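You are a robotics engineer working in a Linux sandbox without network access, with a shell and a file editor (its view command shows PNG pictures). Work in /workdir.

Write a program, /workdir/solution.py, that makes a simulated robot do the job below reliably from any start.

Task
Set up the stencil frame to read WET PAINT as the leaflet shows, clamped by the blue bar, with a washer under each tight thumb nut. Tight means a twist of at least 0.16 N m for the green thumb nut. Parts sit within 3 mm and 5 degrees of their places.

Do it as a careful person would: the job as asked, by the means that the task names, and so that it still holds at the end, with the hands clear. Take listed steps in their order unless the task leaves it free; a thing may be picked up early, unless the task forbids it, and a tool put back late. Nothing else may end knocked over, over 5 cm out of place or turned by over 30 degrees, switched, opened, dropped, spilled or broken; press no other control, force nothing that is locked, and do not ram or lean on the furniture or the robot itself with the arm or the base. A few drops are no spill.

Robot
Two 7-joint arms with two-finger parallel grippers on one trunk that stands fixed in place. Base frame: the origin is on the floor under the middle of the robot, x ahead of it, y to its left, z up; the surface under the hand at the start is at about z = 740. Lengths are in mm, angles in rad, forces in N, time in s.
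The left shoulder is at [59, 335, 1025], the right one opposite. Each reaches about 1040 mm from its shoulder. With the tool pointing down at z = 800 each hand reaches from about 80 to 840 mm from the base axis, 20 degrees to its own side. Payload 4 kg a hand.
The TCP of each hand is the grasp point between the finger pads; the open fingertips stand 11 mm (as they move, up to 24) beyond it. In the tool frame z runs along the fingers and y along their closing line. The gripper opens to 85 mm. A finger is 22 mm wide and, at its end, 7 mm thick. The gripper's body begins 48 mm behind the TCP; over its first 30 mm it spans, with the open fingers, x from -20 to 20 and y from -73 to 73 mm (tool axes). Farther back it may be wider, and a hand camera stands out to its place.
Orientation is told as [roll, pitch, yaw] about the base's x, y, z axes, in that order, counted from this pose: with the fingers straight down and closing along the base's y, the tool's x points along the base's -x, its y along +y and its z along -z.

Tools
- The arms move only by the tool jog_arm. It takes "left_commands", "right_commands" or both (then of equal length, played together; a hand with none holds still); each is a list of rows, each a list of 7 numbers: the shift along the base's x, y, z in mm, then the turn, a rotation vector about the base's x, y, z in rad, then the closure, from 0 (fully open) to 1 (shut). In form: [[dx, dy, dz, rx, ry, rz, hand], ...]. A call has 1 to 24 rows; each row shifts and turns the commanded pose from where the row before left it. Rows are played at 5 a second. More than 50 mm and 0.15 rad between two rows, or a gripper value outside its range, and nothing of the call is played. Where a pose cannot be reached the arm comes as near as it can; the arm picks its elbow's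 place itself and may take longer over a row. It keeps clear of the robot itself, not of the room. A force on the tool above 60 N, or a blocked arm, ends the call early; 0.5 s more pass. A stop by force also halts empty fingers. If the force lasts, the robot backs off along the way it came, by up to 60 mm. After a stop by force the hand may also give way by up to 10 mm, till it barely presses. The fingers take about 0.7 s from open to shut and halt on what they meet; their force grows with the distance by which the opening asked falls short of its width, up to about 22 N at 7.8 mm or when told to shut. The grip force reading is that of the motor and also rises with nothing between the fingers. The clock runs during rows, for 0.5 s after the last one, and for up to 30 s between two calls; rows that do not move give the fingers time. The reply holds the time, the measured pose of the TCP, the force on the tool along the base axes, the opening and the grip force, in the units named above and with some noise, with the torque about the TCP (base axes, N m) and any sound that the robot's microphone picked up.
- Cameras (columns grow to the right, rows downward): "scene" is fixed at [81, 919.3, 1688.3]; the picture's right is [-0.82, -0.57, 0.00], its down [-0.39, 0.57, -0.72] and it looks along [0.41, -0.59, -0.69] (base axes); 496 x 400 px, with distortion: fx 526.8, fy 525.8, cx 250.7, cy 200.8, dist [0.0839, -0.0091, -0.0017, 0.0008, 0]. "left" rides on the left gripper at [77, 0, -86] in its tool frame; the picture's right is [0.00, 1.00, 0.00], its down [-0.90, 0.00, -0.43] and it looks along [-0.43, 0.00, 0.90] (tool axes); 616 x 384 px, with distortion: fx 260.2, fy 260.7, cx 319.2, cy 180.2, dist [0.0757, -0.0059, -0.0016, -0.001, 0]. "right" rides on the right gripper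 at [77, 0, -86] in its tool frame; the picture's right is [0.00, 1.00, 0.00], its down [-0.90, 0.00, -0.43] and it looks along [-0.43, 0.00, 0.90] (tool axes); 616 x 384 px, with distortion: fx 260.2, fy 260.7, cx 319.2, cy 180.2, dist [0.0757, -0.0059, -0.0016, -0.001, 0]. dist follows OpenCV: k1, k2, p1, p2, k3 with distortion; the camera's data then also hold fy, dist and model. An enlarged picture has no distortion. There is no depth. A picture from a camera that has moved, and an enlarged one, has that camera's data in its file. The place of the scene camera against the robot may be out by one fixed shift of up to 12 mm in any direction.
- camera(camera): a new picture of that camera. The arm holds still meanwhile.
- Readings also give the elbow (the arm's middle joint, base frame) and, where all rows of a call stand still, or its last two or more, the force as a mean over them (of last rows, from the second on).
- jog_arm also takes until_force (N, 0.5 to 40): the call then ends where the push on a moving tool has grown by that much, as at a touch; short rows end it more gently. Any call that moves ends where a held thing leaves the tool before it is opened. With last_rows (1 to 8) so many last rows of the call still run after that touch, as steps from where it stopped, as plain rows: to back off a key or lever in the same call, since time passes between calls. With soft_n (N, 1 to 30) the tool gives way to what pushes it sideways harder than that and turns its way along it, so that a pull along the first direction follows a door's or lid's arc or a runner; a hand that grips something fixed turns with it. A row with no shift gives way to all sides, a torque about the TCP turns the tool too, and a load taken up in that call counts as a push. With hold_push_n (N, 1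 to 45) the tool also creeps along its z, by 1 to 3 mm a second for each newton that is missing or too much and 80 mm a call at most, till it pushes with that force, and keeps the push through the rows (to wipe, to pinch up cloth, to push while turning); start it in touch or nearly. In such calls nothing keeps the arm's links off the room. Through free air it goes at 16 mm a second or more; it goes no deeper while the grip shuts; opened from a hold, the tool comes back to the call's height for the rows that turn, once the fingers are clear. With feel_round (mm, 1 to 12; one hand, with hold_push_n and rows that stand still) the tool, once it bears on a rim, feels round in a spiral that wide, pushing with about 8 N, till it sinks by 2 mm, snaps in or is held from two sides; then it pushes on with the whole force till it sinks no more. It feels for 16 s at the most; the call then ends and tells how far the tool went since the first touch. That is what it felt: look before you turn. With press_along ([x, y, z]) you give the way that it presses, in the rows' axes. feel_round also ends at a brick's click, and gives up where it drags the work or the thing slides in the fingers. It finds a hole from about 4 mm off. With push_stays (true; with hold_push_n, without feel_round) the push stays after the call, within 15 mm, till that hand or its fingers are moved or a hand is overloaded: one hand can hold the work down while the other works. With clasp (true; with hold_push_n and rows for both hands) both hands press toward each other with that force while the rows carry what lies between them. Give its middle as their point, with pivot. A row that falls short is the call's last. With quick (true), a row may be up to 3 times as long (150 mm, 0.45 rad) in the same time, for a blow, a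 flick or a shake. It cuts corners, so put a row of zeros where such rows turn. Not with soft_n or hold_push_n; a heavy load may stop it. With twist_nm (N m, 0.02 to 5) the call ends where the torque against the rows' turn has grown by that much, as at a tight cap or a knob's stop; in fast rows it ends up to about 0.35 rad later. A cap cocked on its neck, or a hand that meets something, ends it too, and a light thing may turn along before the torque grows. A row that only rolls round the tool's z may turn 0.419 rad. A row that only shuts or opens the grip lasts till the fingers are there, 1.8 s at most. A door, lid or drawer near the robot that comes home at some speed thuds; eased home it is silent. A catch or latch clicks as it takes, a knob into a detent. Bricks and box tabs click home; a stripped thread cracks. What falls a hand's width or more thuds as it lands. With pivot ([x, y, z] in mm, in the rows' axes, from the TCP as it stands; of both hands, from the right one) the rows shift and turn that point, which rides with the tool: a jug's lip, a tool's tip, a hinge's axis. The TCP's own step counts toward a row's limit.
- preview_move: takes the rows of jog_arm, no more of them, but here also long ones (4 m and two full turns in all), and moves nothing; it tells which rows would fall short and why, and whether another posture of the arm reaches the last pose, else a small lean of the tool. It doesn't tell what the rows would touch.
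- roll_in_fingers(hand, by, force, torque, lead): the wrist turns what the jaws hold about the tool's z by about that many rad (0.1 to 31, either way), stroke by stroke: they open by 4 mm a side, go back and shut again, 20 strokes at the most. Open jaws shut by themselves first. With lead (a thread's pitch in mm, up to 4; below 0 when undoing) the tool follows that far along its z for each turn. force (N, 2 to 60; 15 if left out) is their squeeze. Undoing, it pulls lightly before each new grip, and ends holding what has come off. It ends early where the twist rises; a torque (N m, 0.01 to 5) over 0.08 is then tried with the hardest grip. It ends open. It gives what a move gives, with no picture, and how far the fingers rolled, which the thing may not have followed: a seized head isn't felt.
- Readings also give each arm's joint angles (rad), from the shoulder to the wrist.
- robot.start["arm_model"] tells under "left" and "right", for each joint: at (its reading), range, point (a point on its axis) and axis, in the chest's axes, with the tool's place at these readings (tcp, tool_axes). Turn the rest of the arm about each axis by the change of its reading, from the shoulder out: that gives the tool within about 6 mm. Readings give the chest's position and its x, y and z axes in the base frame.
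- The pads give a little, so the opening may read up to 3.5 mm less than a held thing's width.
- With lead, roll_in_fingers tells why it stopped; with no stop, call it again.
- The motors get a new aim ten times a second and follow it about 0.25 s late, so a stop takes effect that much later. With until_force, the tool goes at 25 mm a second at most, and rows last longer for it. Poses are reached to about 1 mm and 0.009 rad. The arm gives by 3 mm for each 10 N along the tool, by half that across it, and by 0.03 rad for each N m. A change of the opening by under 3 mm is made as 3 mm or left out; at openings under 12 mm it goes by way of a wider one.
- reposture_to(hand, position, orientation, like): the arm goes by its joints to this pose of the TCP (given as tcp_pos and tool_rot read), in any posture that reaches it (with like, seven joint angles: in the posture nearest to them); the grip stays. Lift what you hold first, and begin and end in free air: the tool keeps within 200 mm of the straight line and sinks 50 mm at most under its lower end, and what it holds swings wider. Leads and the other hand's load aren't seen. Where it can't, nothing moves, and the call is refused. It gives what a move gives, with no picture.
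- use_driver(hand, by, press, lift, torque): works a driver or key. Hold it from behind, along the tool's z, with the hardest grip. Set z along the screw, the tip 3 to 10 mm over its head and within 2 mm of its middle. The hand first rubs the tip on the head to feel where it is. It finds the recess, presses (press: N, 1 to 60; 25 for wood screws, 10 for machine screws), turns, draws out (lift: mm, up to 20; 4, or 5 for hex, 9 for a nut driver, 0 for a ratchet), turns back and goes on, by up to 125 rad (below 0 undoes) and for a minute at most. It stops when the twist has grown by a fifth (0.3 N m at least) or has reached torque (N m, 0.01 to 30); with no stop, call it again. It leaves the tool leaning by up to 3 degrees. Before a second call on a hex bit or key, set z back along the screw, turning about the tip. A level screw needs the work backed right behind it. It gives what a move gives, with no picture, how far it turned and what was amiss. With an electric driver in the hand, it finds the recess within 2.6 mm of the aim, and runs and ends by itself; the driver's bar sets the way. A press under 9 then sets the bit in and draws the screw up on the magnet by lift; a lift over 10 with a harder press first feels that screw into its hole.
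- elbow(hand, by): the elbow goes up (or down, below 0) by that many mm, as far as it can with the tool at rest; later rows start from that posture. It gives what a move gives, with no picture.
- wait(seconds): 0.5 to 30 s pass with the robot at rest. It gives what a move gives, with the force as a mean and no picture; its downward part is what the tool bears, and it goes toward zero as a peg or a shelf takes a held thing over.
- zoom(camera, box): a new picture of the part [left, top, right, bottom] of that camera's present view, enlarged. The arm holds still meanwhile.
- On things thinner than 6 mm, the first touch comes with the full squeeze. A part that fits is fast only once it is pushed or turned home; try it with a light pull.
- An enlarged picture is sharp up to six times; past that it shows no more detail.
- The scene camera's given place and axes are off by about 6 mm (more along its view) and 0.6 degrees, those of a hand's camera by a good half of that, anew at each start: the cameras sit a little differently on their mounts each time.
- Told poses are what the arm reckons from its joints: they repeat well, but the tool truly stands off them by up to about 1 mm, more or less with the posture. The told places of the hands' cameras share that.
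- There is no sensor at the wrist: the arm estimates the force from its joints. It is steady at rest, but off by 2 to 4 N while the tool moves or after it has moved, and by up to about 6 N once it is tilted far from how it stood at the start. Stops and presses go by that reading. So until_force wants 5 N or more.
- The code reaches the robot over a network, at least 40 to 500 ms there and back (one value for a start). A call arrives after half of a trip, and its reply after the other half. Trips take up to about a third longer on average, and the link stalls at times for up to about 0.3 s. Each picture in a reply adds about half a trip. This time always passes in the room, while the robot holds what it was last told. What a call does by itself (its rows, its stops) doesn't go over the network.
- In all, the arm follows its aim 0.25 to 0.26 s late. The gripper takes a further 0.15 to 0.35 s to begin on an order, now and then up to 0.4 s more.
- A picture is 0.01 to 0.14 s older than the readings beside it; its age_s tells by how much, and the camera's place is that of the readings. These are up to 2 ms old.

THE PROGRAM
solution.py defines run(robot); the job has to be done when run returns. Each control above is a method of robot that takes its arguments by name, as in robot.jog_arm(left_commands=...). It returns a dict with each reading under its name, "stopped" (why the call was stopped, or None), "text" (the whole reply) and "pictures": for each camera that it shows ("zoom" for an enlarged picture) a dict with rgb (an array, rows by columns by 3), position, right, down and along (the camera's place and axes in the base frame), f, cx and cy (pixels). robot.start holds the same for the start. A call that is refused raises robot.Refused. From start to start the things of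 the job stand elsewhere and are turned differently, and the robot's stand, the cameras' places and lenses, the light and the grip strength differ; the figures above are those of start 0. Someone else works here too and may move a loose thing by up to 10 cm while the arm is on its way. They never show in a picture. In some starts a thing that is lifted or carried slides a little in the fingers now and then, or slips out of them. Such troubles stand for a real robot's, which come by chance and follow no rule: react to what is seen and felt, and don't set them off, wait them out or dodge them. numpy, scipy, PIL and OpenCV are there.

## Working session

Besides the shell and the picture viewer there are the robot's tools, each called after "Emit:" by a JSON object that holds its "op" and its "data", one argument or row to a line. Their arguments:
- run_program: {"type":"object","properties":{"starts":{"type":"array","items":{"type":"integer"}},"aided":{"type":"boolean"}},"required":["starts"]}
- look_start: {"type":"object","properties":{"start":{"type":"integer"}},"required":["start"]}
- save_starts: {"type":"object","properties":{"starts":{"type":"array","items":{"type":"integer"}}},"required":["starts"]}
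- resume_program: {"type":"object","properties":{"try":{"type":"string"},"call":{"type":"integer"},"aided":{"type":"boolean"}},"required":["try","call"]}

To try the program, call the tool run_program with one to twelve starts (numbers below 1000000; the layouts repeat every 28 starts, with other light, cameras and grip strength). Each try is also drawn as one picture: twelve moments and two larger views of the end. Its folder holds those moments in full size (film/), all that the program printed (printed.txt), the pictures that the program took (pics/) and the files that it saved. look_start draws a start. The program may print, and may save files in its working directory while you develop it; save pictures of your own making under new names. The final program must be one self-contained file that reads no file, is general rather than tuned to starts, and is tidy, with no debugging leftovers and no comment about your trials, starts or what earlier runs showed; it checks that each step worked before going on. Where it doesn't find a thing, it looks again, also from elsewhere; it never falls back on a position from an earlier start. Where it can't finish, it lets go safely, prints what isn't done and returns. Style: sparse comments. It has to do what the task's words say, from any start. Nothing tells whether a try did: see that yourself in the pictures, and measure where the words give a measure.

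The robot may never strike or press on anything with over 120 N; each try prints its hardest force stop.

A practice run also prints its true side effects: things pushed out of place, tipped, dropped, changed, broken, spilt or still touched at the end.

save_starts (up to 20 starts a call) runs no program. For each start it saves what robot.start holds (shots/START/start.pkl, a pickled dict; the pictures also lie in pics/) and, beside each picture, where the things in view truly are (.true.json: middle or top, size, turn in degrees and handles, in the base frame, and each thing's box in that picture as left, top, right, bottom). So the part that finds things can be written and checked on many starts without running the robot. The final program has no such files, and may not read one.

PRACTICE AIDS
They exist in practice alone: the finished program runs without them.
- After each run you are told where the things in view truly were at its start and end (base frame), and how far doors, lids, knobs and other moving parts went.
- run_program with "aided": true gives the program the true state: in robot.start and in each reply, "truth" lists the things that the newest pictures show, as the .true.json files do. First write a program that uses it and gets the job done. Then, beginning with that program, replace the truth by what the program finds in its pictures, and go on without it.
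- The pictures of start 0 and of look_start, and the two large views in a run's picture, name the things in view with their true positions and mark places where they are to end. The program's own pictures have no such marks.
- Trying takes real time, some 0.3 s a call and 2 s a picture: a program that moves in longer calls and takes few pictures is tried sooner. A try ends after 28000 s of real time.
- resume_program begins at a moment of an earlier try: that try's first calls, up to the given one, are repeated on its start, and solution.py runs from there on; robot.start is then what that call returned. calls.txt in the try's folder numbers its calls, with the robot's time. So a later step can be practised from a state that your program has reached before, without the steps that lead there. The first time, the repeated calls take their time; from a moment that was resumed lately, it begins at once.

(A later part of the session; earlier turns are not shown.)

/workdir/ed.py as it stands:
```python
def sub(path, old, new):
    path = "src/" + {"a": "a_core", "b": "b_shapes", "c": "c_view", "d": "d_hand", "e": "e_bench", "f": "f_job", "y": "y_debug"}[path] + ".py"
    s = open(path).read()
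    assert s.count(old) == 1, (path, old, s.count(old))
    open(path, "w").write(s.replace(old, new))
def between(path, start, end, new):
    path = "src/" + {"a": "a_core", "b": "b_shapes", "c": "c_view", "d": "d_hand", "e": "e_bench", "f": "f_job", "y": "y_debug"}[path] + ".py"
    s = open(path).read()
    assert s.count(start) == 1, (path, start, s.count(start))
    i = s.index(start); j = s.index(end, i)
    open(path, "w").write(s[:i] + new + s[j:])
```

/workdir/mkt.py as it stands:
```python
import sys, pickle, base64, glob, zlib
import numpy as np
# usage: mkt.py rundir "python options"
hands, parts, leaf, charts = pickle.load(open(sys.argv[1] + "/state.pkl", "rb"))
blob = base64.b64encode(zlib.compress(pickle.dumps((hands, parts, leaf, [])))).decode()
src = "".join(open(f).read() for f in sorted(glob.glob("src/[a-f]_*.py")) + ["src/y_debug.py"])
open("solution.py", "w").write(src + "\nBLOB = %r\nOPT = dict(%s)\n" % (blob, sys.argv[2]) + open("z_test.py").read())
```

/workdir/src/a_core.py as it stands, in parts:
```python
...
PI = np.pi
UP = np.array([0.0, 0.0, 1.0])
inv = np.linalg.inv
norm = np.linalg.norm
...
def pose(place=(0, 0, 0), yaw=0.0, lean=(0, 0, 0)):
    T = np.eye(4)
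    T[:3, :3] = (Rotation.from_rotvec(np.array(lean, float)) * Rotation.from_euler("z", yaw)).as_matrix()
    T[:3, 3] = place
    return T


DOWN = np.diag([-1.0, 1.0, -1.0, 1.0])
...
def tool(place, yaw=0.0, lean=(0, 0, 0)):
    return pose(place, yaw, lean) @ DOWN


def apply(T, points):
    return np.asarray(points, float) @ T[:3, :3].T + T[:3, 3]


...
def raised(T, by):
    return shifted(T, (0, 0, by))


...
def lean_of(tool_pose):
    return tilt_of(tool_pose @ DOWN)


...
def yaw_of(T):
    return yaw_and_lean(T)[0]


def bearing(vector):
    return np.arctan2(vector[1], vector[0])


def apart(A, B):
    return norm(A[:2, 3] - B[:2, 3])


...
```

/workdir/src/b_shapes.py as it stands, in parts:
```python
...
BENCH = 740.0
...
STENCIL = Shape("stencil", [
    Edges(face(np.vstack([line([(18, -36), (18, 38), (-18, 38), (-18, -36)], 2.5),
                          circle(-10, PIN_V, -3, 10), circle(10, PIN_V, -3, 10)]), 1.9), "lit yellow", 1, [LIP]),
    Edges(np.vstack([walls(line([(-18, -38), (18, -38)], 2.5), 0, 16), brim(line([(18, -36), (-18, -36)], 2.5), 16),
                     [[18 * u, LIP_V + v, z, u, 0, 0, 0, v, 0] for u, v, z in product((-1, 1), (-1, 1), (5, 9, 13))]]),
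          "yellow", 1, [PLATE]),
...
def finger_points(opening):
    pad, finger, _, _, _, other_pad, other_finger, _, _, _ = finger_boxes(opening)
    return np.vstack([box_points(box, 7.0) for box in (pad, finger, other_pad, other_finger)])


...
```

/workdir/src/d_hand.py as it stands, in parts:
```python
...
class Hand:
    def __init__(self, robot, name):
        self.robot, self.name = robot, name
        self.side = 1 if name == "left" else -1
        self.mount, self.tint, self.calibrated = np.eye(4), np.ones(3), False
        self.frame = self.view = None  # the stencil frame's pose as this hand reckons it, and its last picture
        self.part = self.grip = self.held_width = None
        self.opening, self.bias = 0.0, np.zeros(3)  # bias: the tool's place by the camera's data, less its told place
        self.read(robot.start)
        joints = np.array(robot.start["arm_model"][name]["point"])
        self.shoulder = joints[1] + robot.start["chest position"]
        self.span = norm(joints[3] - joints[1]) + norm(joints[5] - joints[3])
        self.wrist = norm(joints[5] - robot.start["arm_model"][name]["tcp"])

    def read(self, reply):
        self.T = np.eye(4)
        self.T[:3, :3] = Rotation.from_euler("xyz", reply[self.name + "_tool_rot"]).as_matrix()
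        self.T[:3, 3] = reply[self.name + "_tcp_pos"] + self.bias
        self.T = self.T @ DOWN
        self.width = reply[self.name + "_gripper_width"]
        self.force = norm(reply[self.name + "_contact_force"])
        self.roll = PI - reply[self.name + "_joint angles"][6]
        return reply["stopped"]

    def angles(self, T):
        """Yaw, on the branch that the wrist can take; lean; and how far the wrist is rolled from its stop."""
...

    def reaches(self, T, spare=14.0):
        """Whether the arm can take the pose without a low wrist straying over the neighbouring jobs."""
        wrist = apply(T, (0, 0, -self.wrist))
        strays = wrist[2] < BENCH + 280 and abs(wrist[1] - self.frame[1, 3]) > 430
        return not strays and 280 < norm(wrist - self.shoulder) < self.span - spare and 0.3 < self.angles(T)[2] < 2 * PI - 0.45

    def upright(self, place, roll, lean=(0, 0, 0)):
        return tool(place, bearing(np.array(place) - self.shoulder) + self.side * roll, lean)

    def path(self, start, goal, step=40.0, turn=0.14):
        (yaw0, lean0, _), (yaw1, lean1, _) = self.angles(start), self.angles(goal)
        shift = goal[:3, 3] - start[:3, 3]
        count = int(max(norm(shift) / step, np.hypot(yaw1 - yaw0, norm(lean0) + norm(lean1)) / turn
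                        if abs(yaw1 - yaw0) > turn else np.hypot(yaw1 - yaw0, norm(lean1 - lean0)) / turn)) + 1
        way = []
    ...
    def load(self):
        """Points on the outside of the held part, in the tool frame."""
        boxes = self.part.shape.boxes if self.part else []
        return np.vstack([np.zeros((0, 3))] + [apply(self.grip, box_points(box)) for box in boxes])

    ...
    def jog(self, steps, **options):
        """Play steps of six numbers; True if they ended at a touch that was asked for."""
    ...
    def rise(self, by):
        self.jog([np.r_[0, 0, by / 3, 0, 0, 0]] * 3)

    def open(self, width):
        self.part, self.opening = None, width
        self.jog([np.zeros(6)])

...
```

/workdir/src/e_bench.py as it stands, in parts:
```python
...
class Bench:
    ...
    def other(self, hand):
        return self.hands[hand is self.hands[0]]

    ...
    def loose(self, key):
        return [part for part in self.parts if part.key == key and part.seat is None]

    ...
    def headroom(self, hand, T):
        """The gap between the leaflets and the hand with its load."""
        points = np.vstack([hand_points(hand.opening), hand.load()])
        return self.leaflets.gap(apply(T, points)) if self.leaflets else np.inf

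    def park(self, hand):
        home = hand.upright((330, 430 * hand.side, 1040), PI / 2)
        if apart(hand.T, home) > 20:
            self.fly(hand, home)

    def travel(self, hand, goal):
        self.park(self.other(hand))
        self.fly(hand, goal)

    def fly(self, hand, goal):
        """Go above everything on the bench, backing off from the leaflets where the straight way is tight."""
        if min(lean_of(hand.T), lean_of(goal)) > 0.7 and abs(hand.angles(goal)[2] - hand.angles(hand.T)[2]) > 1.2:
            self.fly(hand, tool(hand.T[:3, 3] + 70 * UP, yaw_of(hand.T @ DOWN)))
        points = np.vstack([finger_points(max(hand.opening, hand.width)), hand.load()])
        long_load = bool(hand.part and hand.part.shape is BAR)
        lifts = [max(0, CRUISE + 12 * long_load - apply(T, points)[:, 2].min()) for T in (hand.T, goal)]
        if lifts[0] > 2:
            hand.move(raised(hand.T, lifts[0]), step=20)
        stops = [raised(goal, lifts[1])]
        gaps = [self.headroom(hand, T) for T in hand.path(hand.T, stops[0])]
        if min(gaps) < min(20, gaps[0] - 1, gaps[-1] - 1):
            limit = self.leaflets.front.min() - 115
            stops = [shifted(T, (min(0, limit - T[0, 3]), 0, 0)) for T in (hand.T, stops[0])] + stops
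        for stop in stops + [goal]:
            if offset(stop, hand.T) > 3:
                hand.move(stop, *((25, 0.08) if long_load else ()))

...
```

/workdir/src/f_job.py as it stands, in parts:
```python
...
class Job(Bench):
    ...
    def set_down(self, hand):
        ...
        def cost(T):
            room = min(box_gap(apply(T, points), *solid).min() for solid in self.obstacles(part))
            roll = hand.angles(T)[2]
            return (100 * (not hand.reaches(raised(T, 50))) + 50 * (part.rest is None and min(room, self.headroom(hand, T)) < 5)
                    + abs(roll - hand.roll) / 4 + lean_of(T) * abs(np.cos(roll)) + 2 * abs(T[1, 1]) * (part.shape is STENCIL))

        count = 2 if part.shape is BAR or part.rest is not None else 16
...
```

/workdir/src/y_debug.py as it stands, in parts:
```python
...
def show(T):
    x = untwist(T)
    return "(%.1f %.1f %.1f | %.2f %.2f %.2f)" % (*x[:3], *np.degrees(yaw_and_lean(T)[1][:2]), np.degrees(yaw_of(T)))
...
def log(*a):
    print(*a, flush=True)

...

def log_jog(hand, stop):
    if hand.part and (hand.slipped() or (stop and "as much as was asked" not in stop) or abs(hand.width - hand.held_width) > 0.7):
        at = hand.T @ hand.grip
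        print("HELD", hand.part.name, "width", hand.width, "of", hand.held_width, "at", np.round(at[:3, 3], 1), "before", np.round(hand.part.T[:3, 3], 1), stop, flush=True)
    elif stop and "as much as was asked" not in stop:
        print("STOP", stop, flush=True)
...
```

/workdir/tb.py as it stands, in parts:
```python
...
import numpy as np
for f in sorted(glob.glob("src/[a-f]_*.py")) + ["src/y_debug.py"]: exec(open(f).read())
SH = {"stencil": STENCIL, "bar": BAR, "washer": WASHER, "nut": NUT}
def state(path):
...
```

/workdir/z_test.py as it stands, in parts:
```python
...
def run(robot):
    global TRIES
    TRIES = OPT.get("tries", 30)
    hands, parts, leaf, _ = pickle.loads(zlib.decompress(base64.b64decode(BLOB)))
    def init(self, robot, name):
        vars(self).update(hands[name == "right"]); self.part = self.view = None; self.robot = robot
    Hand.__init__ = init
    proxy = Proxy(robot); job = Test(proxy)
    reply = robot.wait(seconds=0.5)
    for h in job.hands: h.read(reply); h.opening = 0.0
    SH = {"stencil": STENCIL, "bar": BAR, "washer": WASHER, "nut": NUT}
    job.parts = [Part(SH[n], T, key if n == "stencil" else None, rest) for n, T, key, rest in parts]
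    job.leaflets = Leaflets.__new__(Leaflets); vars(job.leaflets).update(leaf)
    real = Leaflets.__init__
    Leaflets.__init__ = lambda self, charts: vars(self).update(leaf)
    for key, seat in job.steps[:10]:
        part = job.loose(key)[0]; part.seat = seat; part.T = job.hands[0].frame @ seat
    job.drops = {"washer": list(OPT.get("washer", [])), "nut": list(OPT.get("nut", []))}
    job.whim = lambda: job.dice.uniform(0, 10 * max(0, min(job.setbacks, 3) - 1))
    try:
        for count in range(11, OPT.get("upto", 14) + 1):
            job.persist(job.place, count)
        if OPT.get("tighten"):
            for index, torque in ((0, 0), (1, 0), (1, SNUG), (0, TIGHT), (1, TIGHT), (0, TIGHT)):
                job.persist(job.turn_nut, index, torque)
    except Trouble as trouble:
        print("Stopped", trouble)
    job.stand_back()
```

Emit:
{"op": "resume_program", "data": {
  "try": "runs/034_start9",
  "call": 357,
  "aided": true
}}

```text
start 9: the program ran to its end; ended at 738 s after 170 calls; force stops 0; side effects: none; picture: runs/040_start9/film.png
truly, at the start (base frame, mm): stencil frame middle [609.0, 67.0, 761.0], turned -92.0 degrees; letter stencil middle [751.0, -80.0, 748.0], turned -86.0 degrees; letter stencil middle [737.0, 205.0, 748.0], turned 95.0 degrees; letter stencil middle [731.0, -278.0, 748.0], turned 130.0 degrees; blank stencil middle [741.0, 66.0, 748.0], turned -87.0 degrees; letter stencil middle [719.0, 366.0, 748.0], turned -92.0 degrees; letter stencil middle [734.0, -184.0, 748.0], turned -78.0 degrees; letter stencil middle [753.0, 131.0, 748.0], turned -94.0 degrees; letter stencil middle [775.0, 286.0, 748.0], turned -90.0 degrees; letter stencil middle [730.0, 10.0, 748.0], turned -91.0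 degrees; blue clamp bar middle [460.0, -50.0, 746.0], turned -97.0 degrees; steel washer middle [616.0, 338.0, 757.0], turned 83.0 degrees; steel washer middle [610.0, -237.0, 757.0], turned 107.0 degrees; green thumb nut middle [378.0, 273.0, 748.0], turned -67.0 degrees; green thumb nut middle [544.0, -257.0, 748.0], turned -120.0 degrees; orange end disc middle [570.0, -390.0, 745.0], turned 90.0 degrees
truly, at the end (base frame, mm): stencil frame middle [609.0, 67.0, 761.0], turned -92.0 degrees; letter stencil middle [616.0, 214.0, 759.0], turned -93.0 degrees; letter stencil middle [614.0, 178.0, 759.0], turned -93.0 degrees; blank stencil middle [611.0, 104.0, 759.0], turned -93.0 degrees; letter stencil middle [609.0, 67.0, 759.0], turned -92.0 degrees; letter stencil middle [608.0, 30.0, 759.0], turned -93.0 degrees; letter stencil middle [606.0, -7.0, 759.0], turned -93.0 degrees; letter stencil middle [605.0, -44.0, 759.0], turned -93.0 degrees; letter stencil middle [612.0, 141.0, 759.0], turned -92.0 degrees; blue clamp bar middle [628.0, 66.0, 759.0], turned -93.0 degrees; steel washer middle [635.0, 256.0, 766.0], turned -3.0 degrees; green thumb nut middle [498.0, 178.0, 753.0], turned -3.0 degrees; green thumb nut middle [635.0, 256.0, 781.0], turned -3.0 degrees; washer rest middle [616.0, 338.0, 748.0], turned -97.0 degrees; orange end disc middle [570.0, -390.0, 745.0], turned 90.0 degrees; narrow blue ring middle [580.0, -475.0, 746.0], turned 90.0 degrees
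 can; nothing moved
Traceback (most recent call last):
  File "solution.py", line 1552, in persist
    if step(*details):
       ~~~~^^^^^^^^^^
  File "solution.py", line 1530, in place
    self.release(hand, option[1])
    ~~~~~~~~~~~~^^^^^^^^^^^^^^^^^
  File "solution.py", line 1388, in release
    self.roll(hand, seat, 2 * PI * (NUT_START - NUT_WAIT))
    ~~~~~~~~~^^^^^^^^^^^^^^^^^^^^^^^^^^^^^^^^^^^^^^^^^^^^^
  File "solution.py", line 1436, in roll
    hand.settle(tool((*stud, hand.T[2, 3]), yaw_of(hand.T @ DOWN)), within=0.6, tries=4)
    ~~~~~~~~~~~^^^^^^^^^^^^^^^^^^^^^^^^^^^^^^^^^^^^^^^^^^^^^^^^^^^^^^^^^^^^^^^^^^^^^^^^^
  File "solution.py", line 650, in settle
    self.jog([gain * np.r_[miss.mean(0) - np.cross(turn, lever), turn]])
    ~~~~~~~~^^^^^^^^^^^^^^^^^^^^^^^^^^^^^^^^^^^^^^^^^^^^^^^^^^^^^^^^^^^^
  File "solution.py", line 613, in jog
    stop = self.read(self.robot.jog_arm(**{self.name + "_commands": rows[first:first + 24]}, **options))
                     ~~~~~~~~~~~~~~~~~~^^^^^^^^^^^^^^^^^^^^^^^^^^^^^^^^^^^^^^^^^^^^^^^^^^^^^^^^^^^^^^^^
  File "solution.py", line 1645, in jog_arm
    return s.robot.jog_arm(**kw)
           ~~~~~~~~~~~~~~~^^^^^^
Refused: row 1 steps farther than a row can; nothing moved
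  #35 frame l frame q1.00 s0.25 (-0.0 -0.3 0.1 | -0.03 -0.04 -0.06)
  #36 seated l nut q1.00 s0.77 (-0.1 -0.0 -0.1 | 0.10 -0.02 -0.00)
  sits [[0.13, 0.04, -0.13]]
PLAN nut (547.5 181.4 740.8 | -0.03 0.34 -0.00) (81, 'left', '(-10.8 -2.9 24.0 | 14.83 -55.34 -165.00)')
  #37 examine l nut on its top q1.00 s1.00 (547.2 181.6 741.6 | 0.10 0.03 0.00)
  pick (-0.4 0.4 0.2 | 0.11 -0.00 -0.08) 25.6
SET nut on its top (491.0 196.6 761.7 | -35.49 1.54 -92.49) 0.34579028894853114
TROUBLE Trouble the left arm can't reach the pose
TROUBLE Trouble the left arm can't reach the pose
TROUBLE Trouble the left arm can't reach the pose
TROUBLE Trouble the left arm can't reach the pose
TROUBLE Trouble the left arm can't reach the pose
TROUBLE Trouble the left arm can't reach the pose
TROUBLE Trouble the left arm can't reach the pose
TROUBLE Trouble the left arm can't reach the pose
TROUBLE Trouble the left arm can't reach the pose
TROUBLE Trouble the left arm can't reach the pose
TROUBLE Trouble the left arm can't reach the pose
Stopped the left arm can't reach the pose
```

```bash
cd /workdir && grep -v "^  File\|^    \|Traceback" runs/040_start9/printed.txt | cut -c1-220 | sed -n 28,100p; tail -45 runs/040_start9/calls.txt | cut -c1-260
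```

```text
  #17 frame r frame q1.00 s0.15 (0.1 -0.1 -0.2 | 0.01 -0.00 -0.03)
  #18 grip r washer q0.92 s0.76 (-0.5 0.1 -0.2 | 0.01 3.00 -0.01)
  down False [[0.01, 0.23, 0.1]]
  #19 frame r frame q1.00 s0.27 (-0.0 0.1 -0.5 | 0.01 -0.10 -0.04)
  #20 seated r washer q1.00 s0.50 (0.1 0.4 -0.3 | 0.97 0.10 0.00)
  sits [[-0.44, 0.13, -0.29]]
PLAN nut (377.2 273.4 740.6 | -0.00 0.01 -3.51) (3, 'left', '(0.0 0.0 27.8 | 0.00 0.00 60.00)')
  #21 examine l nut q1.00 s1.00 (377.2 272.3 741.2 | 0.01 0.00 0.00)
  pick (-0.6 0.4 0.4 | -0.11 0.18 -0.10) 25.6
DROPPED
HELD nut width 0.0 of 25.6 at [598.2 259.3 794.4] before [376.7 272.2 792.8] None
TROUBLE Trouble the nut has left the fingers
  #22 examine l rest q0.91 s1.00 (615.1 338.9 740.2 | 0.44 0.08 82.54)
  #23 examine l nut q1.00 s1.00 (538.8 208.8 740.5 | 0.03 0.02 0.00)
RECORD nut (538.8 208.8 740.5 | 0.03 0.02 0.00) [('green thumb nut', [540.0, 208.0, 748.0], [26.0, 26.0, 16.0])]
PLAN nut (538.8 208.8 740.5 | 0.03 0.02 0.00) (2, 'left', '(0.0 0.0 27.8 | 0.00 0.00 -150.00)')
  #24 examine l nut q1.00 s1.00 (539.3 208.9 741.0 | 0.02 -0.03 0.00)
  pick (0.3 -0.0 -0.9 | -0.00 -0.33 -0.11) 25.6
DROPPED
HELD nut width 0.0 of 25.6 at [568.9 223.6 792.5] before [539.4 208.9 791.5] None
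TROUBLE Trouble the nut has left the fingers
  #25 examine l rest q0.23 s1.00 (520.5 601.4 740.1 | 0.08 0.05 106.64)
  #26 examine l rest q0.91 s1.00 (615.3 338.8 740.0 | 0.47 0.33 82.62)
  #27 examine l nut on its top q0.99 s1.00 (547.5 181.4 740.8 | -0.03 0.34 -0.00)
RECORD nut on its top (547.5 181.4 740.8 | -0.03 0.34 -0.00) [('green thumb nut', [548.0, 181.0, 748.0], [26.0, 26.0, 16.0])]
PLAN nut (541.6 -254.6 740.2 | -0.06 -0.07 5.27) (20, 'left', '(-2.9 1.7 27.5 | -5.73 -9.92 -30.00)')
  #28 examine l nut q1.00 s1.00 (543.0 -256.5 740.7 | 0.07 0.11 0.00)
  pick (-0.6 -0.1 -0.1 | -0.05 -0.19 0.30) 25.9
  #29 frame l frame q1.00 s0.26 (-0.1 -0.3 0.2 | -0.12 -0.05 0.03)
  #30 grip l nut q1.00 s0.73 (-0.5 0.1 0.9 | 0.02 -0.10 -0.10)
  miss [[-1.57, 0.29, -0.07]]
  #31 frame l frame q1.00 s0.19 (0.1 0.1 -0.1 | -0.01 0.00 -0.03)
  #32 grip l nut q1.00 s0.73 (-0.2 -0.2 0.0 | 0.02 -0.15 -0.09)
  miss [[-0.31, -0.18, -0.32]]
  #33 frame l frame q1.00 s0.16 (0.0 0.3 0.2 | -0.05 -0.02 0.05)
  #34 grip l nut q1.00 s0.73 (0.1 0.1 0.1 | 0.01 -0.35 -0.07)
  down False [[0.39, 0.07, -0.2]]
TROUBLE Refused row 1 steps farther than a row can; nothing moved
Refused: row 1 steps farther than a row can; nothing moved
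  #35 frame l frame q1.00 s0.25 (-0.0 -0.3 0.1 | -0.03 -0.04 -0.06)
  #36 seated l nut q1.00 s0.77 (-0.1 -0.0 -0.1 | 0.10 -0.02 -0.00)
  sits [[0.13, 0.04, -0.13]]
PLAN nut (547.5 181.4 740.8 | -0.03 0.34 -0.00) (81, 'left', '(-10.8 -2.9 24.0 | 14.83 -55.34 -165.00)')
  #37 examine l nut on its top q1.00 s1.00 (547.2 181.6 741.6 | 0.10 0.03 0.00)
  pick (-0.4 0.4 0.2 | 0.11 -0.00 -0.08) 25.6
SET nut on its top (491.0 196.6 761.7 | -35.49 1.54 -92.49) 0.34579028894853114
TROUBLE Trouble the left arm can't reach the pose
TROUBLE Trouble the left arm can't reach the pose
TROUBLE Trouble the left arm can't reach the pose
TROUBLE Trouble the left arm can't reach the pose
TROUBLE Trouble the left arm can't reach the pose
TROUBLE Trouble the left arm can't reach the pose
TROUBLE Trouble the left arm can't reach the pose
TROUBLE Trouble the left arm can't reach the pose
TROUBLE Trouble the left arm can't reach the pose
TROUBLE Trouble the left arm can't reach the pose
TROUBLE Trouble the left arm can't reach the pose
Stopped the left arm can't reach the pose
482 677.5 s jog_arm
483 678.9 s jog_arm
484 680.5 s jog_arm
485 685.3 s jog_arm
486 686.8 s jog_arm
487 688.6 s jog_arm
488 690.0 s jog_arm
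489 691.5 s jog_arm
490 693.3 s jog_arm
491 698.9 s jog_arm
492 699.9 s jog_arm
493 700.9 s jog_arm
494 702.1 s jog_arm
495 703.1 s jog_arm
496 704.2 s jog_arm
497 705.4 s jog_arm
498 706.4 s jog_arm
499 707.5 s jog_arm
500 708.6 s jog_arm
501 709.6 s jog_arm
502 710.7 s jog_arm
503 711.8 s jog_arm
504 712.9 s jog_arm
505 713.9 s jog_arm
506 715.1 s jog_arm
507 716.1 s jog_arm
508 717.2 s jog_arm
509 718.3 s jog_arm
510 719.4 s jog_arm
511 720.4 s jog_arm
512 721.5 s jog_arm
513 722.6 s jog_arm
514 723.6 s jog_arm
515 724.8 s jog_arm
516 725.9 s jog_arm
517 726.9 s jog_arm
518 728.1 s jog_arm
519 729.1 s jog_arm
520 730.1 s jog_arm
521 731.3 s jog_arm
522 732.3 s jog_arm
523 733.4 s jog_arm
524 735.6 s jog_arm
525 736.7 s jog_arm
526 737.7 s jog_arm
```

View /workdir/runs/040_start9/film.png

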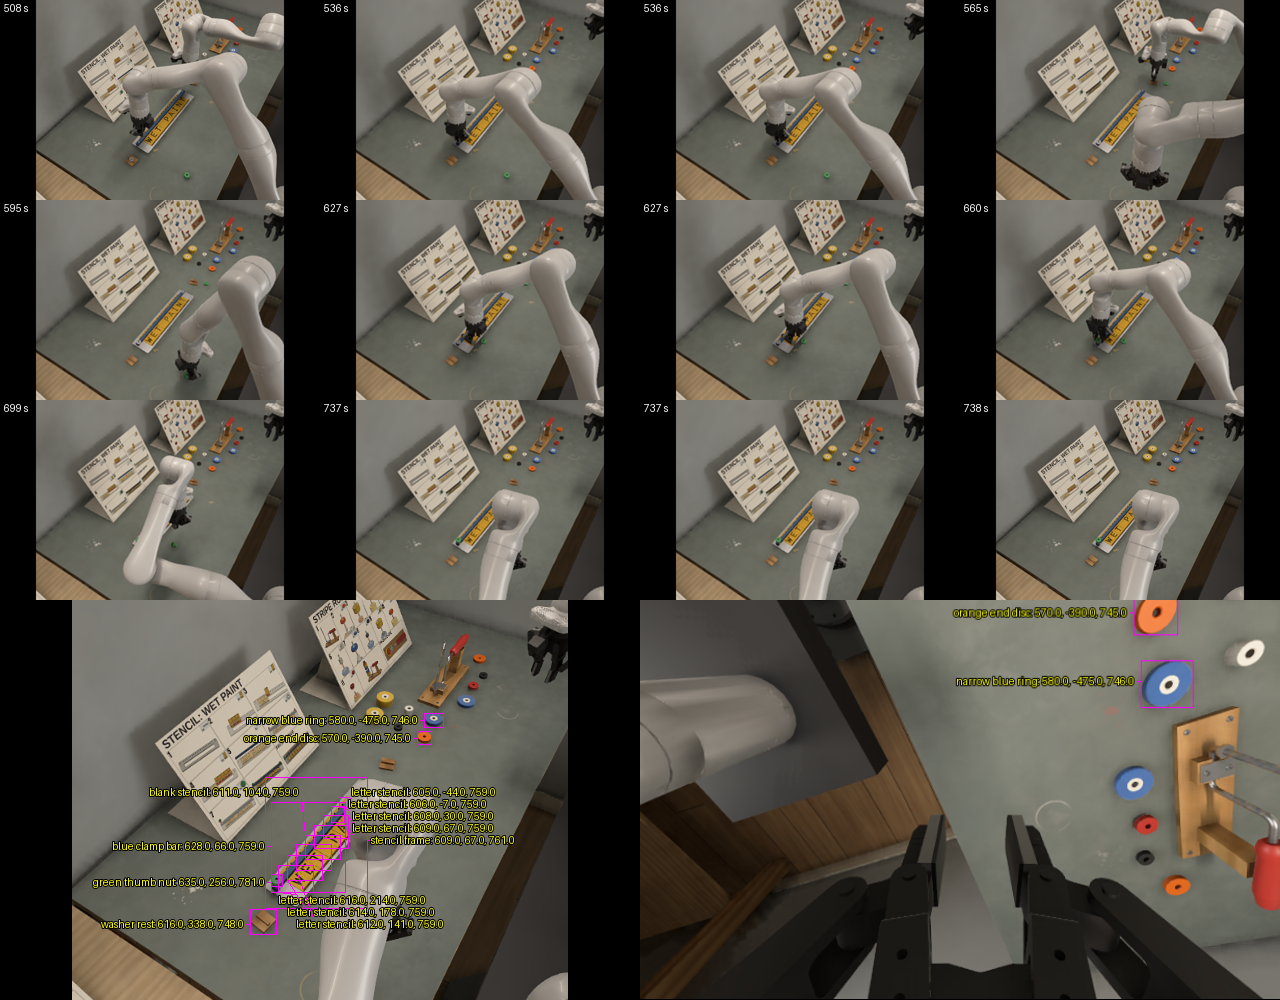

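```bash
cd /workdir && cat base.py; sed -n 455,495p runs/040_start9/calls.txt | tr '\n' ';'; python - <<'E'
import pickle
s=pickle.load(open("shots/9/start.pkl","rb"))
print(s["arm_model"]["left"]); print(s["left_joint angles"], s["right_joint angles"])
E
cat > solution.py <<'E'
import numpy as np
def run(robot):
    r=robot.wait(seconds=0.5); print(r["text"])
    print(robot.preview_move(left_commands=[[0,0,100,0,0,0,0.5]])["text"])
    print(robot.preview_move(left_commands=[[0,0,100,0.6,0,0,0.5]])["text"])
    r=robot.elbow(hand="left",by=150); print(r["text"])
    r=robot.elbow(hand="left",by=150); print(r["text"])
E
```

```text
import numpy as np, cv2, pickle
from scipy.spatial.transform import Rotation as Rot
from PIL import Image
R0=np.diag([-1.0,1.0,-1.0])
class Arm:
    def __init__(s,robot,hand):
        s.robot=robot;s.hand=hand;s.grip=0.0;s.take(robot.start)
    def take(s,r):
        s.r=r
        if s.hand+"_tcp_pos" in r:
            s.p=np.array(r[s.hand+"_tcp_pos"],float);s.R=Rot.from_euler("xyz",r[s.hand+"_tool_rot"])
        return r
    def go(s,p=None,rpy=None,grip=None,step=45,**kw):
        p=s.p if p is None else np.array(p,float)
        R=s.R if rpy is None else Rot.from_euler("xyz",rpy)
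        if grip is not None: s.grip=grip
        d=p-s.p;w=(R*s.R.inv()).as_rotvec()
        n=max(1,int(np.ceil(max(np.linalg.norm(d)/step,np.linalg.norm(w)/0.14))))
        rows=[[*map(float,d/n),*map(float,w/n),s.grip]]*n
        for i in range(0,n,24):
            r=s.take(s.robot.jog_arm(**{s.hand+"_commands":rows[i:i+24]},**kw))
        return r
    def rows(s,rows,**kw):
        s.grip=rows[-1][6]
        return s.take(s.robot.jog_arm(**{s.hand+"_commands":[[float(v) for v in r] for r in rows]},**kw))
    def pic(s):
        s.last=s.robot.camera(camera=s.hand)["pictures"][s.hand];return s.last
    def zoom_at(s,P,half):
        c=s.last;u=project(c,np.array([P],float))[0]
        u=[np.clip(u[0],half,616-half),np.clip(u[1],half*384/616,384-half*384/616)]
        b=[u[0]-half,u[1]-half*384/616,u[0]+half,u[1]+half*384/616]
        return s.robot.zoom(camera=s.hand,box=[int(round(v)) for v in b])["pictures"]["zoom"]
def project(c,P):
    d=np.asarray(P,float)-c["position"];z=d@c["along"];x=d@c["right"]/z;y=d@c["down"]/z
    if "dist" in c:
        k1,k2,p1,p2,k3=c["dist"];r2=x*x+y*y;g=1+k1*r2+k2*r2*r2+k3*r2**3
        x,y=x*g+2*p1*x*y+p2*(r2+2*x*x),y*g+p1*(r2+2*y*y)+2*p2*x*y
    return np.stack([c["cx"]+c["f"]*x,c["cy"]+c.get("fy",c["f"])*y],-1)
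def save(c,name):
    Image.fromarray(np.ascontiguousarray(c["rgb"])).save(name+".png");pickle.dump(c,open(name+".pkl","wb"))
def settle(L,P,yaw,n=6,tol=0.4):
    P=np.array(P,float);R=Rot.from_euler("z",yaw)
    for k in range(n):
        e=P-L.p;w=(R*L.R.inv()).as_rotvec()
        if np.linalg.norm(e[:2])<tol and abs(w[2])<0.004 and abs(e[2])<0.8: break
        L.rows([[*(0.6*e),*(0.6*w),L.grip]])
def W(o,a,u,v): return np.array([o[0]+u*np.cos(a)-v*np.sin(a),o[1]+u*np.sin(a)+v*np.cos(a)])
def show(L,tag):
    r=L.r;print(tag,L.p,r["left_tool_rot"],"F",r["left_contact_force"],"T",r["left_ft_torque"],"w",r["left_gripper_width"],r["left_finger_force"],str(r["stopped"])[:60],[l for l in r["text"].split("\n") if "sound" in l or "hear" in l])
def snap(L,name,P=None,h=110):
    c=L.pic();c["tcp"]=L.p.copy();save(c,name)
    if P is not None: save(L.zoom_at(P,h),name+"_z")
455 640.7 s camera;456 641.3 s zoom;457 643.1 s jog_arm;458 644.9 s jog_arm;459 646.3 s jog_arm;460 647.7 s jog_arm;461 649.2 s jog_arm;462 653.3 s jog_arm;463 653.7 s camera;464 654.2 s zoom;465 656.1 s jog_arm;466 656.5 s camera;467 657.0 s zoom;468 659.3 s jog_arm;469 659.7 s camera;470 660.2 s zoom;471 661.9 s jog_arm;472 663.5 s jog_arm;473 664.9 s jog_arm;474 665.3 s camera;475 665.9 s zoom;476 670.4 s jog_arm;477 671.7 s jog_arm;478 672.0 s camera;479 672.6 s zoom;480 674.2 s jog_arm;481 676.0 s jog_arm;482 677.5 s jog_arm;483 678.9 s jog_arm;484 680.5 s jog_arm;485 685.3 s jog_arm;486 686.8 s jog_arm;487 688.6 s jog_arm;488 690.0 s jog_arm;489 691.5 s jog_arm;490 693.3 s jog_arm;491 698.9 s jog_arm;492 699.9 s jog_arm;493 700.9 s jog_arm;494 702.1 s jog_arm;495 703.1 s jog_arm;{'at': [0.11414, 0.32463, -0.51365, 1.41564, 0.15848, 1.44321, 2.51711], 'range': [[-3.05433, 3.05433], [-2.19911, 2.19911],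 [-3.05433, 3.05433], [0.03491, 2.53073], [-3.05433, 3.05433], [-2.04204, 2.04204], [-3.05433, 3.05433]], 'point': [[60.0, 330.0, -128.4], [60.6, 335.3, 0.0], [128.0, 334.0, 199.4], [191.1, 321.2, 399.8], [355.1, 195.0, 374.1], [440.1, 133.3, 360.6], [439.9, 133.2, 193.1]], 'axis': [[0.0, 0.0, -1.0], [0.1139, 0.9935, 0.0], [0.3169, -0.0363, 0.9478], [0.5619, 0.8122, -0.1567], [0.8039, -0.5808, -0.1279], [0.5856, 0.8106, -0.0002], [-0.0006, 0.0002, -1.0]], 'slides': [False, False, False, False, False, False, False], 'tcp': [439.8, 133.2, 51.1], 'tool_axes': [[-1.0, 0.0011, 0.0006], [0.0011, 1.0, 0.0002], [-0.0006, 0.0002, -1.0]]}
[0.113, 0.325, -0.513, 1.415, 0.159, 1.443, 2.517] [0.604, 0.721, 1.234, 1.473, -0.681, 1.426, -2.496]
```

Emit:
{"op": "resume_program", "data": {
  "try": "runs/040_start9",
  "call": 492
}}

```text
start 9: the program ran to its end; ended at 704 s after 5 calls; force stops 0; side effects: none; picture: runs/041_start9/film.png
truly, at the start (base frame, mm): stencil frame middle [609.0, 67.0, 761.0], turned -92.0 degrees; letter stencil middle [751.0, -80.0, 748.0], turned -86.0 degrees; letter stencil middle [737.0, 205.0, 748.0], turned 95.0 degrees; letter stencil middle [731.0, -278.0, 748.0], turned 130.0 degrees; blank stencil middle [741.0, 66.0, 748.0], turned -87.0 degrees; letter stencil middle [719.0, 366.0, 748.0], turned -92.0 degrees; letter stencil middle [734.0, -184.0, 748.0], turned -78.0 degrees; letter stencil middle [753.0, 131.0, 748.0], turned -94.0 degrees; letter stencil middle [775.0, 286.0, 748.0], turned -90.0 degrees; letter stencil middle [730.0, 10.0, 748.0], turned -91.0 degrees; blue clamp bar middle [460.0, -50.0, 746.0], turned -97.0 degrees; steel washer middle [616.0, 338.0, 757.0], turned 83.0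 degrees; steel washer middle [610.0, -237.0, 757.0], turned 107.0 degrees; green thumb nut middle [378.0, 273.0, 748.0], turned -67.0 degrees; green thumb nut middle [544.0, -257.0, 748.0], turned -120.0 degrees; orange end disc middle [570.0, -390.0, 745.0], turned 90.0 degrees
truly, at the end (base frame, mm): stencil frame middle [609.0, 67.0, 761.0], turned -92.0 degrees; letter stencil middle [616.0, 214.0, 759.0], turned -93.0 degrees; letter stencil middle [614.0, 178.0, 759.0], turned -93.0 degrees; letter stencil middle [604.0, -81.0, 759.0], turned -93.0 degrees; blank stencil middle [611.0, 104.0, 759.0], turned -93.0 degrees; letter stencil middle [609.0, 67.0, 759.0], turned -92.0 degrees; letter stencil middle [608.0, 30.0, 759.0], turned -93.0 degrees; letter stencil middle [606.0, -7.0, 759.0], turned -93.0 degrees; letter stencil middle [612.0, 141.0, 759.0], turned -92.0 degrees; blue clamp bar middle [628.0, 66.0, 759.0], turned -93.0 degrees; steel washer middle [635.0, 256.0, 766.0], turned -3.0 degrees; green thumb nut middle [498.0, 178.0, 753.0], turned -3.0 degrees; green thumb nut middle [635.0, 256.0, 781.0], turned -3.0 degrees; washer rest middle [616.0, 338.0, 748.0], turned -97.0 degrees; orange end disc middle [570.0, -390.0, 745.0], turned 90.0 degrees; narrow blue ring middle [580.0, -475.0, 746.0], turned 90.0 degrees
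eft_finger_force: 33.0
left_joint angles: [-0.304, 1.463, -2.114, 1.656, -1.756, -2.047, 3.058]
left_elbow: [454.1, 469.1, 1076.2]
right_tcp_pos: [331.5, -431.2, 1039.8]
right_tool_rot: [0.002, -0.002, -1.916]
right_contact_force: [-2.5, 1.4, 0.6]
right_mean force: [-2.55, 1.41, 0.55]
right_ft_torque: [-0.3, -0.22, -0.01]
right_gripper_width: 30.2
right_finger_force: 0.0
right_joint angles: [0.745, -0.098, 1.031, 1.93, 0.091, 1.26, 1.484]
right_elbow: [39.1, -361.2, 1443.8]
chest position: [0.1, -0.1, 1024.7]
chest axes: [[1.0, 0.0, 0.0], [0.0, 1.0, 0.0], [0.0, 0.0, 1.0]]
left hand would fall short: row 1 (row 1: joint 6, 7 at its end (1 is at the shoulder); short by 71.0 mm and 0.0 rad; another posture of the arm reaches the last pose)
left hand would fall short: row 1 (row 1: joint 6, 7 at its end (1 is at the shoulder); short by 84.0 mm and 0.506 rad; another posture of the arm reaches the last pose)
clock: 702.3
left_tcp_pos: [490.3, 187.3, 929.8]
left_tool_rot: [0.012, 0.049, 1.789]
left_contact_force: [0.2, -2.3, -2.0]
left_ft_torque: [0.43, -0.19, -0.07]
left_gripper_width: 0.0
left_finger_force: 33.0
left_joint angles: [-0.304, 1.463, -2.114, 1.658, -1.756, -2.047, 3.058]
left_elbow: [454.1, 469.1, 1076.2]
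left hand out of reach, approached as far as the arm can: row 1
right_tcp_pos: [331.5, -431.2, 1039.8]
right_tool_rot: [0.002, -0.002, -1.916]
right_contact_force: [-2.6, 1.4, 0.6]
right_ft_torque: [-0.29, -0.22, -0.02]
right_gripper_width: 30.2
right_finger_force: 0.0
right_joint angles: [0.745, -0.098, 1.031, 1.93, 0.091, 1.26, 1.484]
right_elbow: [39.1, -361.2, 1443.8]
chest position: [0.1, -0.1, 1024.7]
chest axes: [[1.0, 0.0, 0.0], [0.0, 1.0, 0.0], [0.0, 0.0, 1.0]]
clock: 703.4
left_tcp_pos: [490.3, 187.3, 929.8]
left_tool_rot: [0.012, 0.049, 1.789]
left_contact_force: [0.3, -2.3, -2.0]
left_ft_torque: [0.42, -0.18, -0.07]
left_gripper_width: 0.0
left_finger_force: 33.5
left_joint angles: [-0.304, 1.463, -2.114, 1.658, -1.756, -2.047, 3.058]
left_elbow: [454.1, 469.1, 1076.2]
left hand out of reach, approached as far as the arm can: row 1
right_tcp_pos: [331.5, -431.2, 1039.8]
right_tool_rot: [0.002, -0.002, -1.916]
right_contact_force: [-2.5, 1.4, 0.5]
right_ft_torque: [-0.3, -0.22, -0.01]
right_gripper_width: 30.2
right_finger_force: 0.1
right_joint angles: [0.745, -0.098, 1.031, 1.93, 0.091, 1.26, 1.484]
right_elbow: [39.1, -361.2, 1443.8]
chest position: [0.1, -0.1, 1024.7]
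chest axes: [[1.0, 0.0, 0.0], [0.0, 1.0, 0.0], [0.0, 0.0, 1.0]]
```

```bash
cd /workdir && cat > solution.py <<'E'
import numpy as np
def run(robot):
    for pos,yaw,like in (([330,430,1040],1.91,[0.113, 0.325, -0.513, 1.415, 0.159, 1.443, 1.57]),([450,200,1000],1.5,[0.113, 0.325, -0.513, 1.415, 0.159, 1.443, 1.57])):
        try:
            r=robot.reposture_to(hand="left",position=pos,orientation=[0,0,yaw],like=like); print("\n".join(l for l in r["text"].split("\n") if "right" not in l and "chest" not in l))
        except robot.Refused as e: print("refused",e)
E
```

```text
(no output)
```

Emit:
{"op": "resume_program", "data": {
  "try": "runs/040_start9",
  "call": 492
}}

```text
start 9: the program ran to its end; ended at 713 s after 2 calls; force stops 0; side effects: none; picture: runs/042_start9/film.png
truly, at the start (base frame, mm): stencil frame middle [609.0, 67.0, 761.0], turned -92.0 degrees; letter stencil middle [751.0, -80.0, 748.0], turned -86.0 degrees; letter stencil middle [737.0, 205.0, 748.0], turned 95.0 degrees; letter stencil middle [731.0, -278.0, 748.0], turned 130.0 degrees; blank stencil middle [741.0, 66.0, 748.0], turned -87.0 degrees; letter stencil middle [719.0, 366.0, 748.0], turned -92.0 degrees; letter stencil middle [734.0, -184.0, 748.0], turned -78.0 degrees; letter stencil middle [753.0, 131.0, 748.0], turned -94.0 degrees; letter stencil middle [775.0, 286.0, 748.0], turned -90.0 degrees; letter stencil middle [730.0, 10.0, 748.0], turned -91.0 degrees; blue clamp bar middle [460.0, -50.0, 746.0], turned -97.0 degrees; steel washer middle [616.0, 338.0, 757.0], turned 83.0 degrees; steel washer middle [610.0, -237.0, 757.0], turned 107.0 degrees; green thumb nut middle [378.0, 273.0, 748.0], turned -67.0 degrees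; green thumb nut middle [544.0, -257.0, 748.0], turned -120.0 degrees; orange end disc middle [570.0, -390.0, 745.0], turned 90.0 degrees
truly, at the end (base frame, mm): stencil frame middle [609.0, 67.0, 761.0], turned -92.0 degrees; letter stencil middle [616.0, 214.0, 759.0], turned -93.0 degrees; letter stencil middle [614.0, 178.0, 759.0], turned -93.0 degrees; blank stencil middle [611.0, 104.0, 759.0], turned -93.0 degrees; letter stencil middle [609.0, 67.0, 759.0], turned -92.0 degrees; letter stencil middle [608.0, 30.0, 759.0], turned -93.0 degrees; letter stencil middle [606.0, -7.0, 759.0], turned -93.0 degrees; letter stencil middle [612.0, 141.0, 759.0], turned -92.0 degrees; blue clamp bar middle [628.0, 66.0, 759.0], turned -93.0 degrees; steel washer middle [635.0, 256.0, 766.0], turned -3.0 degrees; green thumb nut middle [498.0, 178.0, 753.0], turned -3.0 degrees; green thumb nut middle [635.0, 256.0, 781.0], turned -3.0 degrees; washer rest middle [616.0, 338.0, 748.0], turned -97.0 degrees; orange end disc middle [570.0, -390.0, 745.0], turned 90.0 degrees; narrow blue ring middle [580.0, -475.0, 746.0], turned 90.0 degrees; narrow blue ring middle [530.0, -605.0, 746.0], turned 90.0 degrees
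clock: 709.7
left_tcp_pos: [329.7, 430.0, 1039.7]
left_tool_rot: [0.0, 0.0, 1.909]
left_contact_force: [0.4, -1.3, 0.6]
left_ft_torque: [0.27, -0.09, -0.14]
left_gripper_width: 0.0
left_finger_force: 33.0
left_joint angles: [-0.59, -0.021, -0.223, 1.902, -0.005, 1.26, 1.6]
left_elbow: [48.0, 329.1, 1445.0]
clock: 712.3
left_tcp_pos: [450.4, 199.6, 1000.1]
left_tool_rot: [0.004, 0.0, 1.504]
left_contact_force: [0.6, 0.4, -0.6]
left_ft_torque: [0.0, 0.13, -0.03]
left_gripper_width: 0.0
left_finger_force: 32.7
left_joint angles: [0.045, 0.319, -0.365, 1.653, 0.12, 1.196, 1.197]
left_elbow: [190.1, 330.1, 1425.0]
```

```bash
cd /workdir && python - <<'E'
from ed import *
between("d", "    def reaches(self, T, spare=14.0):", "    def upright(", '''    def reaches(self, T, spare=14.0):
        """Whether the arm takes the pose with its elbow up, and without a low wrist over the neighbouring jobs."""
        wrist = apply(T, (0, 0, -self.wrist))
        way, stretch = wrist - self.shoulder, norm(wrist - self.shoulder)
        strays = wrist[2] < BENCH + 280 and abs(wrist[1] - self.frame[1, 3]) > 430
        if strays or not 280 < stretch < self.span - spare:
            return False
        upper = self.span - self.forearm
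        dip = np.arccos((self.forearm ** 2 + stretch ** 2 - upper ** 2) / (2 * self.forearm * stretch))
        forearm = pose(yaw=bearing(way)) @ pose(lean=(0, dip - np.arcsin(way[2] / stretch), 0))
        _, sideways, upward = apply(inv(forearm), T[:3, 2])  # a wrist that goes through straight may flip over
        return upward < 0.25 * abs(sideways) - 0.05 and 0.3 < self.angles(T)[2] < 2 * PI - 0.45

''')
sub("d", '''        self.span = norm(joints[3] - joints[1]) + norm(joints[5] - joints[3])
''', '''        self.forearm = norm(joints[5] - joints[3])
        self.span = norm(joints[3] - joints[1]) + self.forearm
''')
sub("d", '''        self.roll = PI - reply[self.name + "_joint angles"][6]
''', '''        bend, spin = reply[self.name + "_joint angles"][5:]
        self.flipped, self.roll = bend < 0, PI - spin
''')
sub("d", '''            self.jog([gain * np.r_[miss.mean(0) - np.cross(turn, lever), turn]])
''', '''            count = int(max(norm(turn) / 0.1, abs(miss).max() / 20)) + 1
            self.jog([gain / count * np.r_[miss.mean(0) - np.cross(turn, lever), turn]] * count)
''')
sub("d", '''    def open(self, width):
''', '''    def home(self):
        return self.upright((330, 430 * self.side, 1040), PI / 2)

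    def unwind(self):
        """Go home by the joints, into a posture like the first one."""
        self.rise(90)
        self.read(self.robot.reposture_to(hand=self.name, position=self.home()[:3, 3].tolist(),
                                          orientation=[0.0, 0.0, float(yaw_of(self.home() @ DOWN))],
                                          like=[*map(float, self.robot.start[self.name + "_joint angles"][:6]), PI / 2]))

    def open(self, width):
''')
between("e", "    def park(self, hand):", "        points = np.vstack([finger_points(max(hand.opening", '''    def park(self, hand):
        if apart(hand.T, hand.home()) > 20:
            self.fly(hand, hand.home())

    def travel(self, hand, goal):
        self.park(self.other(hand))
        self.fly(hand, goal)

    def fly(self, hand, goal):
        """Go to the goal; the wrist rolls only while the hand isn't leaning steeply."""
        if hand.flipped:
            log("UNWIND")
            hand.unwind()
        for T in (hand.T, goal) if abs(hand.angles(goal)[2] - hand.angles(hand.T)[2]) > 0.6 else ():
            if lean_of(T) > 0.61:
                self.cross(hand, tool(T[:3, 3] + 70 * UP, yaw_of(T @ DOWN)))
        self.cross(hand, goal)

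    def cross(self, hand, goal):
        """Go above everything on the bench, backing off from the leaflets where the straight way is tight."""
''')
sub("f", '''            roll = hand.angles(T)[2]
            return (100 * (not hand.reaches(raised(T, 50))) + 50 * (part.rest is None and min(room, self.headroom(hand, T)) < 5)
                    + abs(roll - hand.roll) / 4 + lean_of(T) * abs(np.cos(roll)) + 2 * abs(T[1, 1]) * (part.shape is STENCIL))
''', '''            cramped = part.rest is None and min(room, self.headroom(hand, T)) < 5
            return (100 * (not hand.reaches(raised(T, 30))) + 50 * cramped
                    + abs(hand.angles(T)[2] - hand.angles(hand.T)[2]) / 4 + 2 * abs(T[1, 1]) * (part.shape is STENCIL))
''')
sub("y", '''def log_jog(hand, stop):
''', '''def log_jog(hand, stop):
    if lean_of(hand.T) > 0.55 or hand.flipped: print("   steep", hand.name, show(hand.T @ DOWN), hand.debug, flush=True)
''')
sub("d", '''        self.flipped, self.roll = bend < 0, PI - spin
''', '''        self.flipped, self.roll = bend < 0, PI - spin
        log_read(self, reply)
''')
open("src/y_debug.py","a").write('''def log_read(hand, reply):
    hand.debug = (reply[hand.name + "_joint angles"], reply[hand.name + "_elbow"])
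''')
E
sed -i 's/vars(self).update(hands\[name == "right"\]);/vars(self).update(hands[name == "right"]); self.forearm = 314.5;/' z_test.py tb.py
cat > t9.py <<'E'
from tb import *
import tb
old = lambda self, T, spare=14.0: 280 < norm(apply(T, (0, 0, -self.wrist)) - self.shoulder) < self.span - spare and 0.3 < self.angles(T)[2] < 2 * PI - 0.45
new = Hand.reaches
for path in sorted(glob.glob("runs/026_start*/state.pkl")) + sorted(glob.glob("runs/034_start*/state.pkl")):
    out = []
    for f in (old, new):
        Hand.reaches = f
        job = state(path); row = []
        for key, seat in job.steps:
            if not job.loose(key): continue
            plan, part = min([(job.plan(p, seat), p) for p in job.loose(key)], key=lambda o: (o[0].cost if o[0] else 400) + apart(o[1].T, job.hands[0].frame @ seat) / 10)
            row.append(plan and round(plan.cost))
            part.seat = seat; part.T = job.hands[0].frame @ seat
        out.append(row)
    print(path, out[0], "SAME" if out[0] == out[1] else out[1], flush=True)
E
timeout 550 python t9.py
```

```text
runs/026_start28/state.pkl [3, 1, 2, 2, None, 1, 1, 13, 2, -5, 4, 2, 5, 3] SAME
runs/026_start29/state.pkl [2, 4, 2, 1, None, 2, 1, 0, 34, -6, 5, 4, 5, 3] SAME
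runs/026_start30/state.pkl [15, 1, 41, 2, 25, 2, 1, 1, 14, -4, 5, 4, 4, 4] SAME
runs/026_start31/state.pkl [9, 1, 2, 2, 1, 2, 1, 14, 1, -5, 5, 5, 4, 4] SAME
runs/026_start32/state.pkl [2, 1, 2, 4, 1, 2, 1, 16, 155, -6, 4, 3, 3, 3] SAME
runs/026_start33/state.pkl [9, 1, 15, 2, 1, 2, 1, 19, 8, -5, 4, 3, 4, 4] SAME
runs/026_start35/state.pkl [3, 1, 2, 2, 1, 1, 4, 0, 1, -5, 4, 3, 3, 2] SAME
runs/026_start37/state.pkl [23, 14, 9, 2, 1, 1, 2, 1, 2, -6, 4, 3, 3, 3] SAME
runs/026_start38/state.pkl [3, 1, 2, 2, 1, 1, 1, 1, None, -5, 4, 3, 3, 3] SAME
runs/026_start40/state.pkl [3, 1, 6, 1, 8, 1, 1, 0, 1, -6, 4, 3, 2, 3] SAME
runs/034_start0/state.pkl [3, 1, 2, 2, None, 1, 1, 13, 2, -5, 4, 2, 5, 3] SAME
runs/034_start10/state.pkl [3, 1, 2, 2, 1, 1, 1, 1, None, -5, 4, 3, 3, 3] SAME
runs/034_start8/state.pkl [3, 1, 2, 3, 1, 8, 1, 1, 2, -5, 4, 4, 4, 4] SAME
runs/034_start9/state.pkl [14, 14, 3, 2, 1, 1, 2, 1, 2, -6, 4, 3, 3, 3] SAME
```

```bash
cd /workdir && sed -n 385,412p runs/040_start9/calls.txt | tr '\n' ';'; sed -i 's/for key, seat in job.steps\[:10\]:/for key, seat in job.steps[:OPT.get("done", 10)]:/' z_test.py; python mkt.py runs/034_start9 "done=12, nut=[4,3,None,None,2], upto=14, tighten=True, tries=12" && python -m py_compile solution.py
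```

```text
385 542.5 s zoom;386 544.7 s jog_arm;387 545.1 s camera;388 545.7 s zoom;389 547.3 s jog_arm;390 548.7 s jog_arm;391 549.1 s camera;392 549.7 s zoom;393 553.2 s jog_arm;394 556.4 s jog_arm;395 556.8 s camera;396 557.3 s zoom;397 558.8 s jog_arm;398 559.9 s jog_arm;399 561.7 s jog_arm;400 563.4 s jog_arm;401 564.8 s jog_arm;402 566.3 s jog_arm;403 569.1 s jog_arm;404 569.5 s camera;405 570.0 s zoom;406 571.3 s jog_arm;407 572.3 s jog_arm;408 573.5 s jog_arm;409 574.6 s jog_arm;410 575.6 s jog_arm;411 577.2 s jog_arm;412 577.6 s camera;
```

```bash
cd /workdir && grep "^  #" runs/040_start9/printed.txt | grep -v " frame " | head -14 | cut -c1-50; awk '$1>357 && /zoom/' runs/040_start9/calls.txt | head -14 | tr '\n' ';'
```

```text
  #1 examine l rest q0.94 s1.00 (614.9 338.5 740.8
  #3 grip l washer q1.00 s0.78 (-0.4 0.2 1.4 | 0.0
  #5 grip l washer q1.00 s0.78 (-0.1 -0.3 -0.1 | 0
  #7 grip l washer q1.00 s0.78 (0.1 0.1 0.1 | 0.01
  #9 grip l washer q0.96 s0.79 (-0.9 0.2 -0.1 | 0.
  #11 seated l washer q0.97 s0.50 (-0.4 -0.1 -0.2 
  #12 examine r rest q0.93 s1.00 (609.8 -235.7 740
  #14 grip r washer q0.98 s0.76 (-0.2 -0.2 1.6 | 0
  #16 grip r washer q1.00 s0.78 (-0.0 0.2 -0.0 | -
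  #18 grip r washer q0.92 s0.76 (-0.5 0.1 -0.2 | 0
  #20 seated r washer q1.00 s0.50 (0.1 0.4 -0.3 | 
  #21 examine l nut q1.00 s1.00 (377.2 272.3 741.2
  #22 examine l rest q0.91 s1.00 (615.1 338.9 740.
  #23 examine l nut q1.00 s1.00 (538.8 208.8 740.5
362 516.2 s zoom;370 528.0 s zoom;379 537.0 s zoom;385 542.5 s zoom;388 545.7 s zoom;392 549.7 s zoom;396 557.3 s zoom;405 570.0 s zoom;413 578.2 s zoom;416 581.3 s zoom;420 585.4 s zoom;424 592.9 s zoom;436 609.6 s zoom;437 610.3 s zoom;
```

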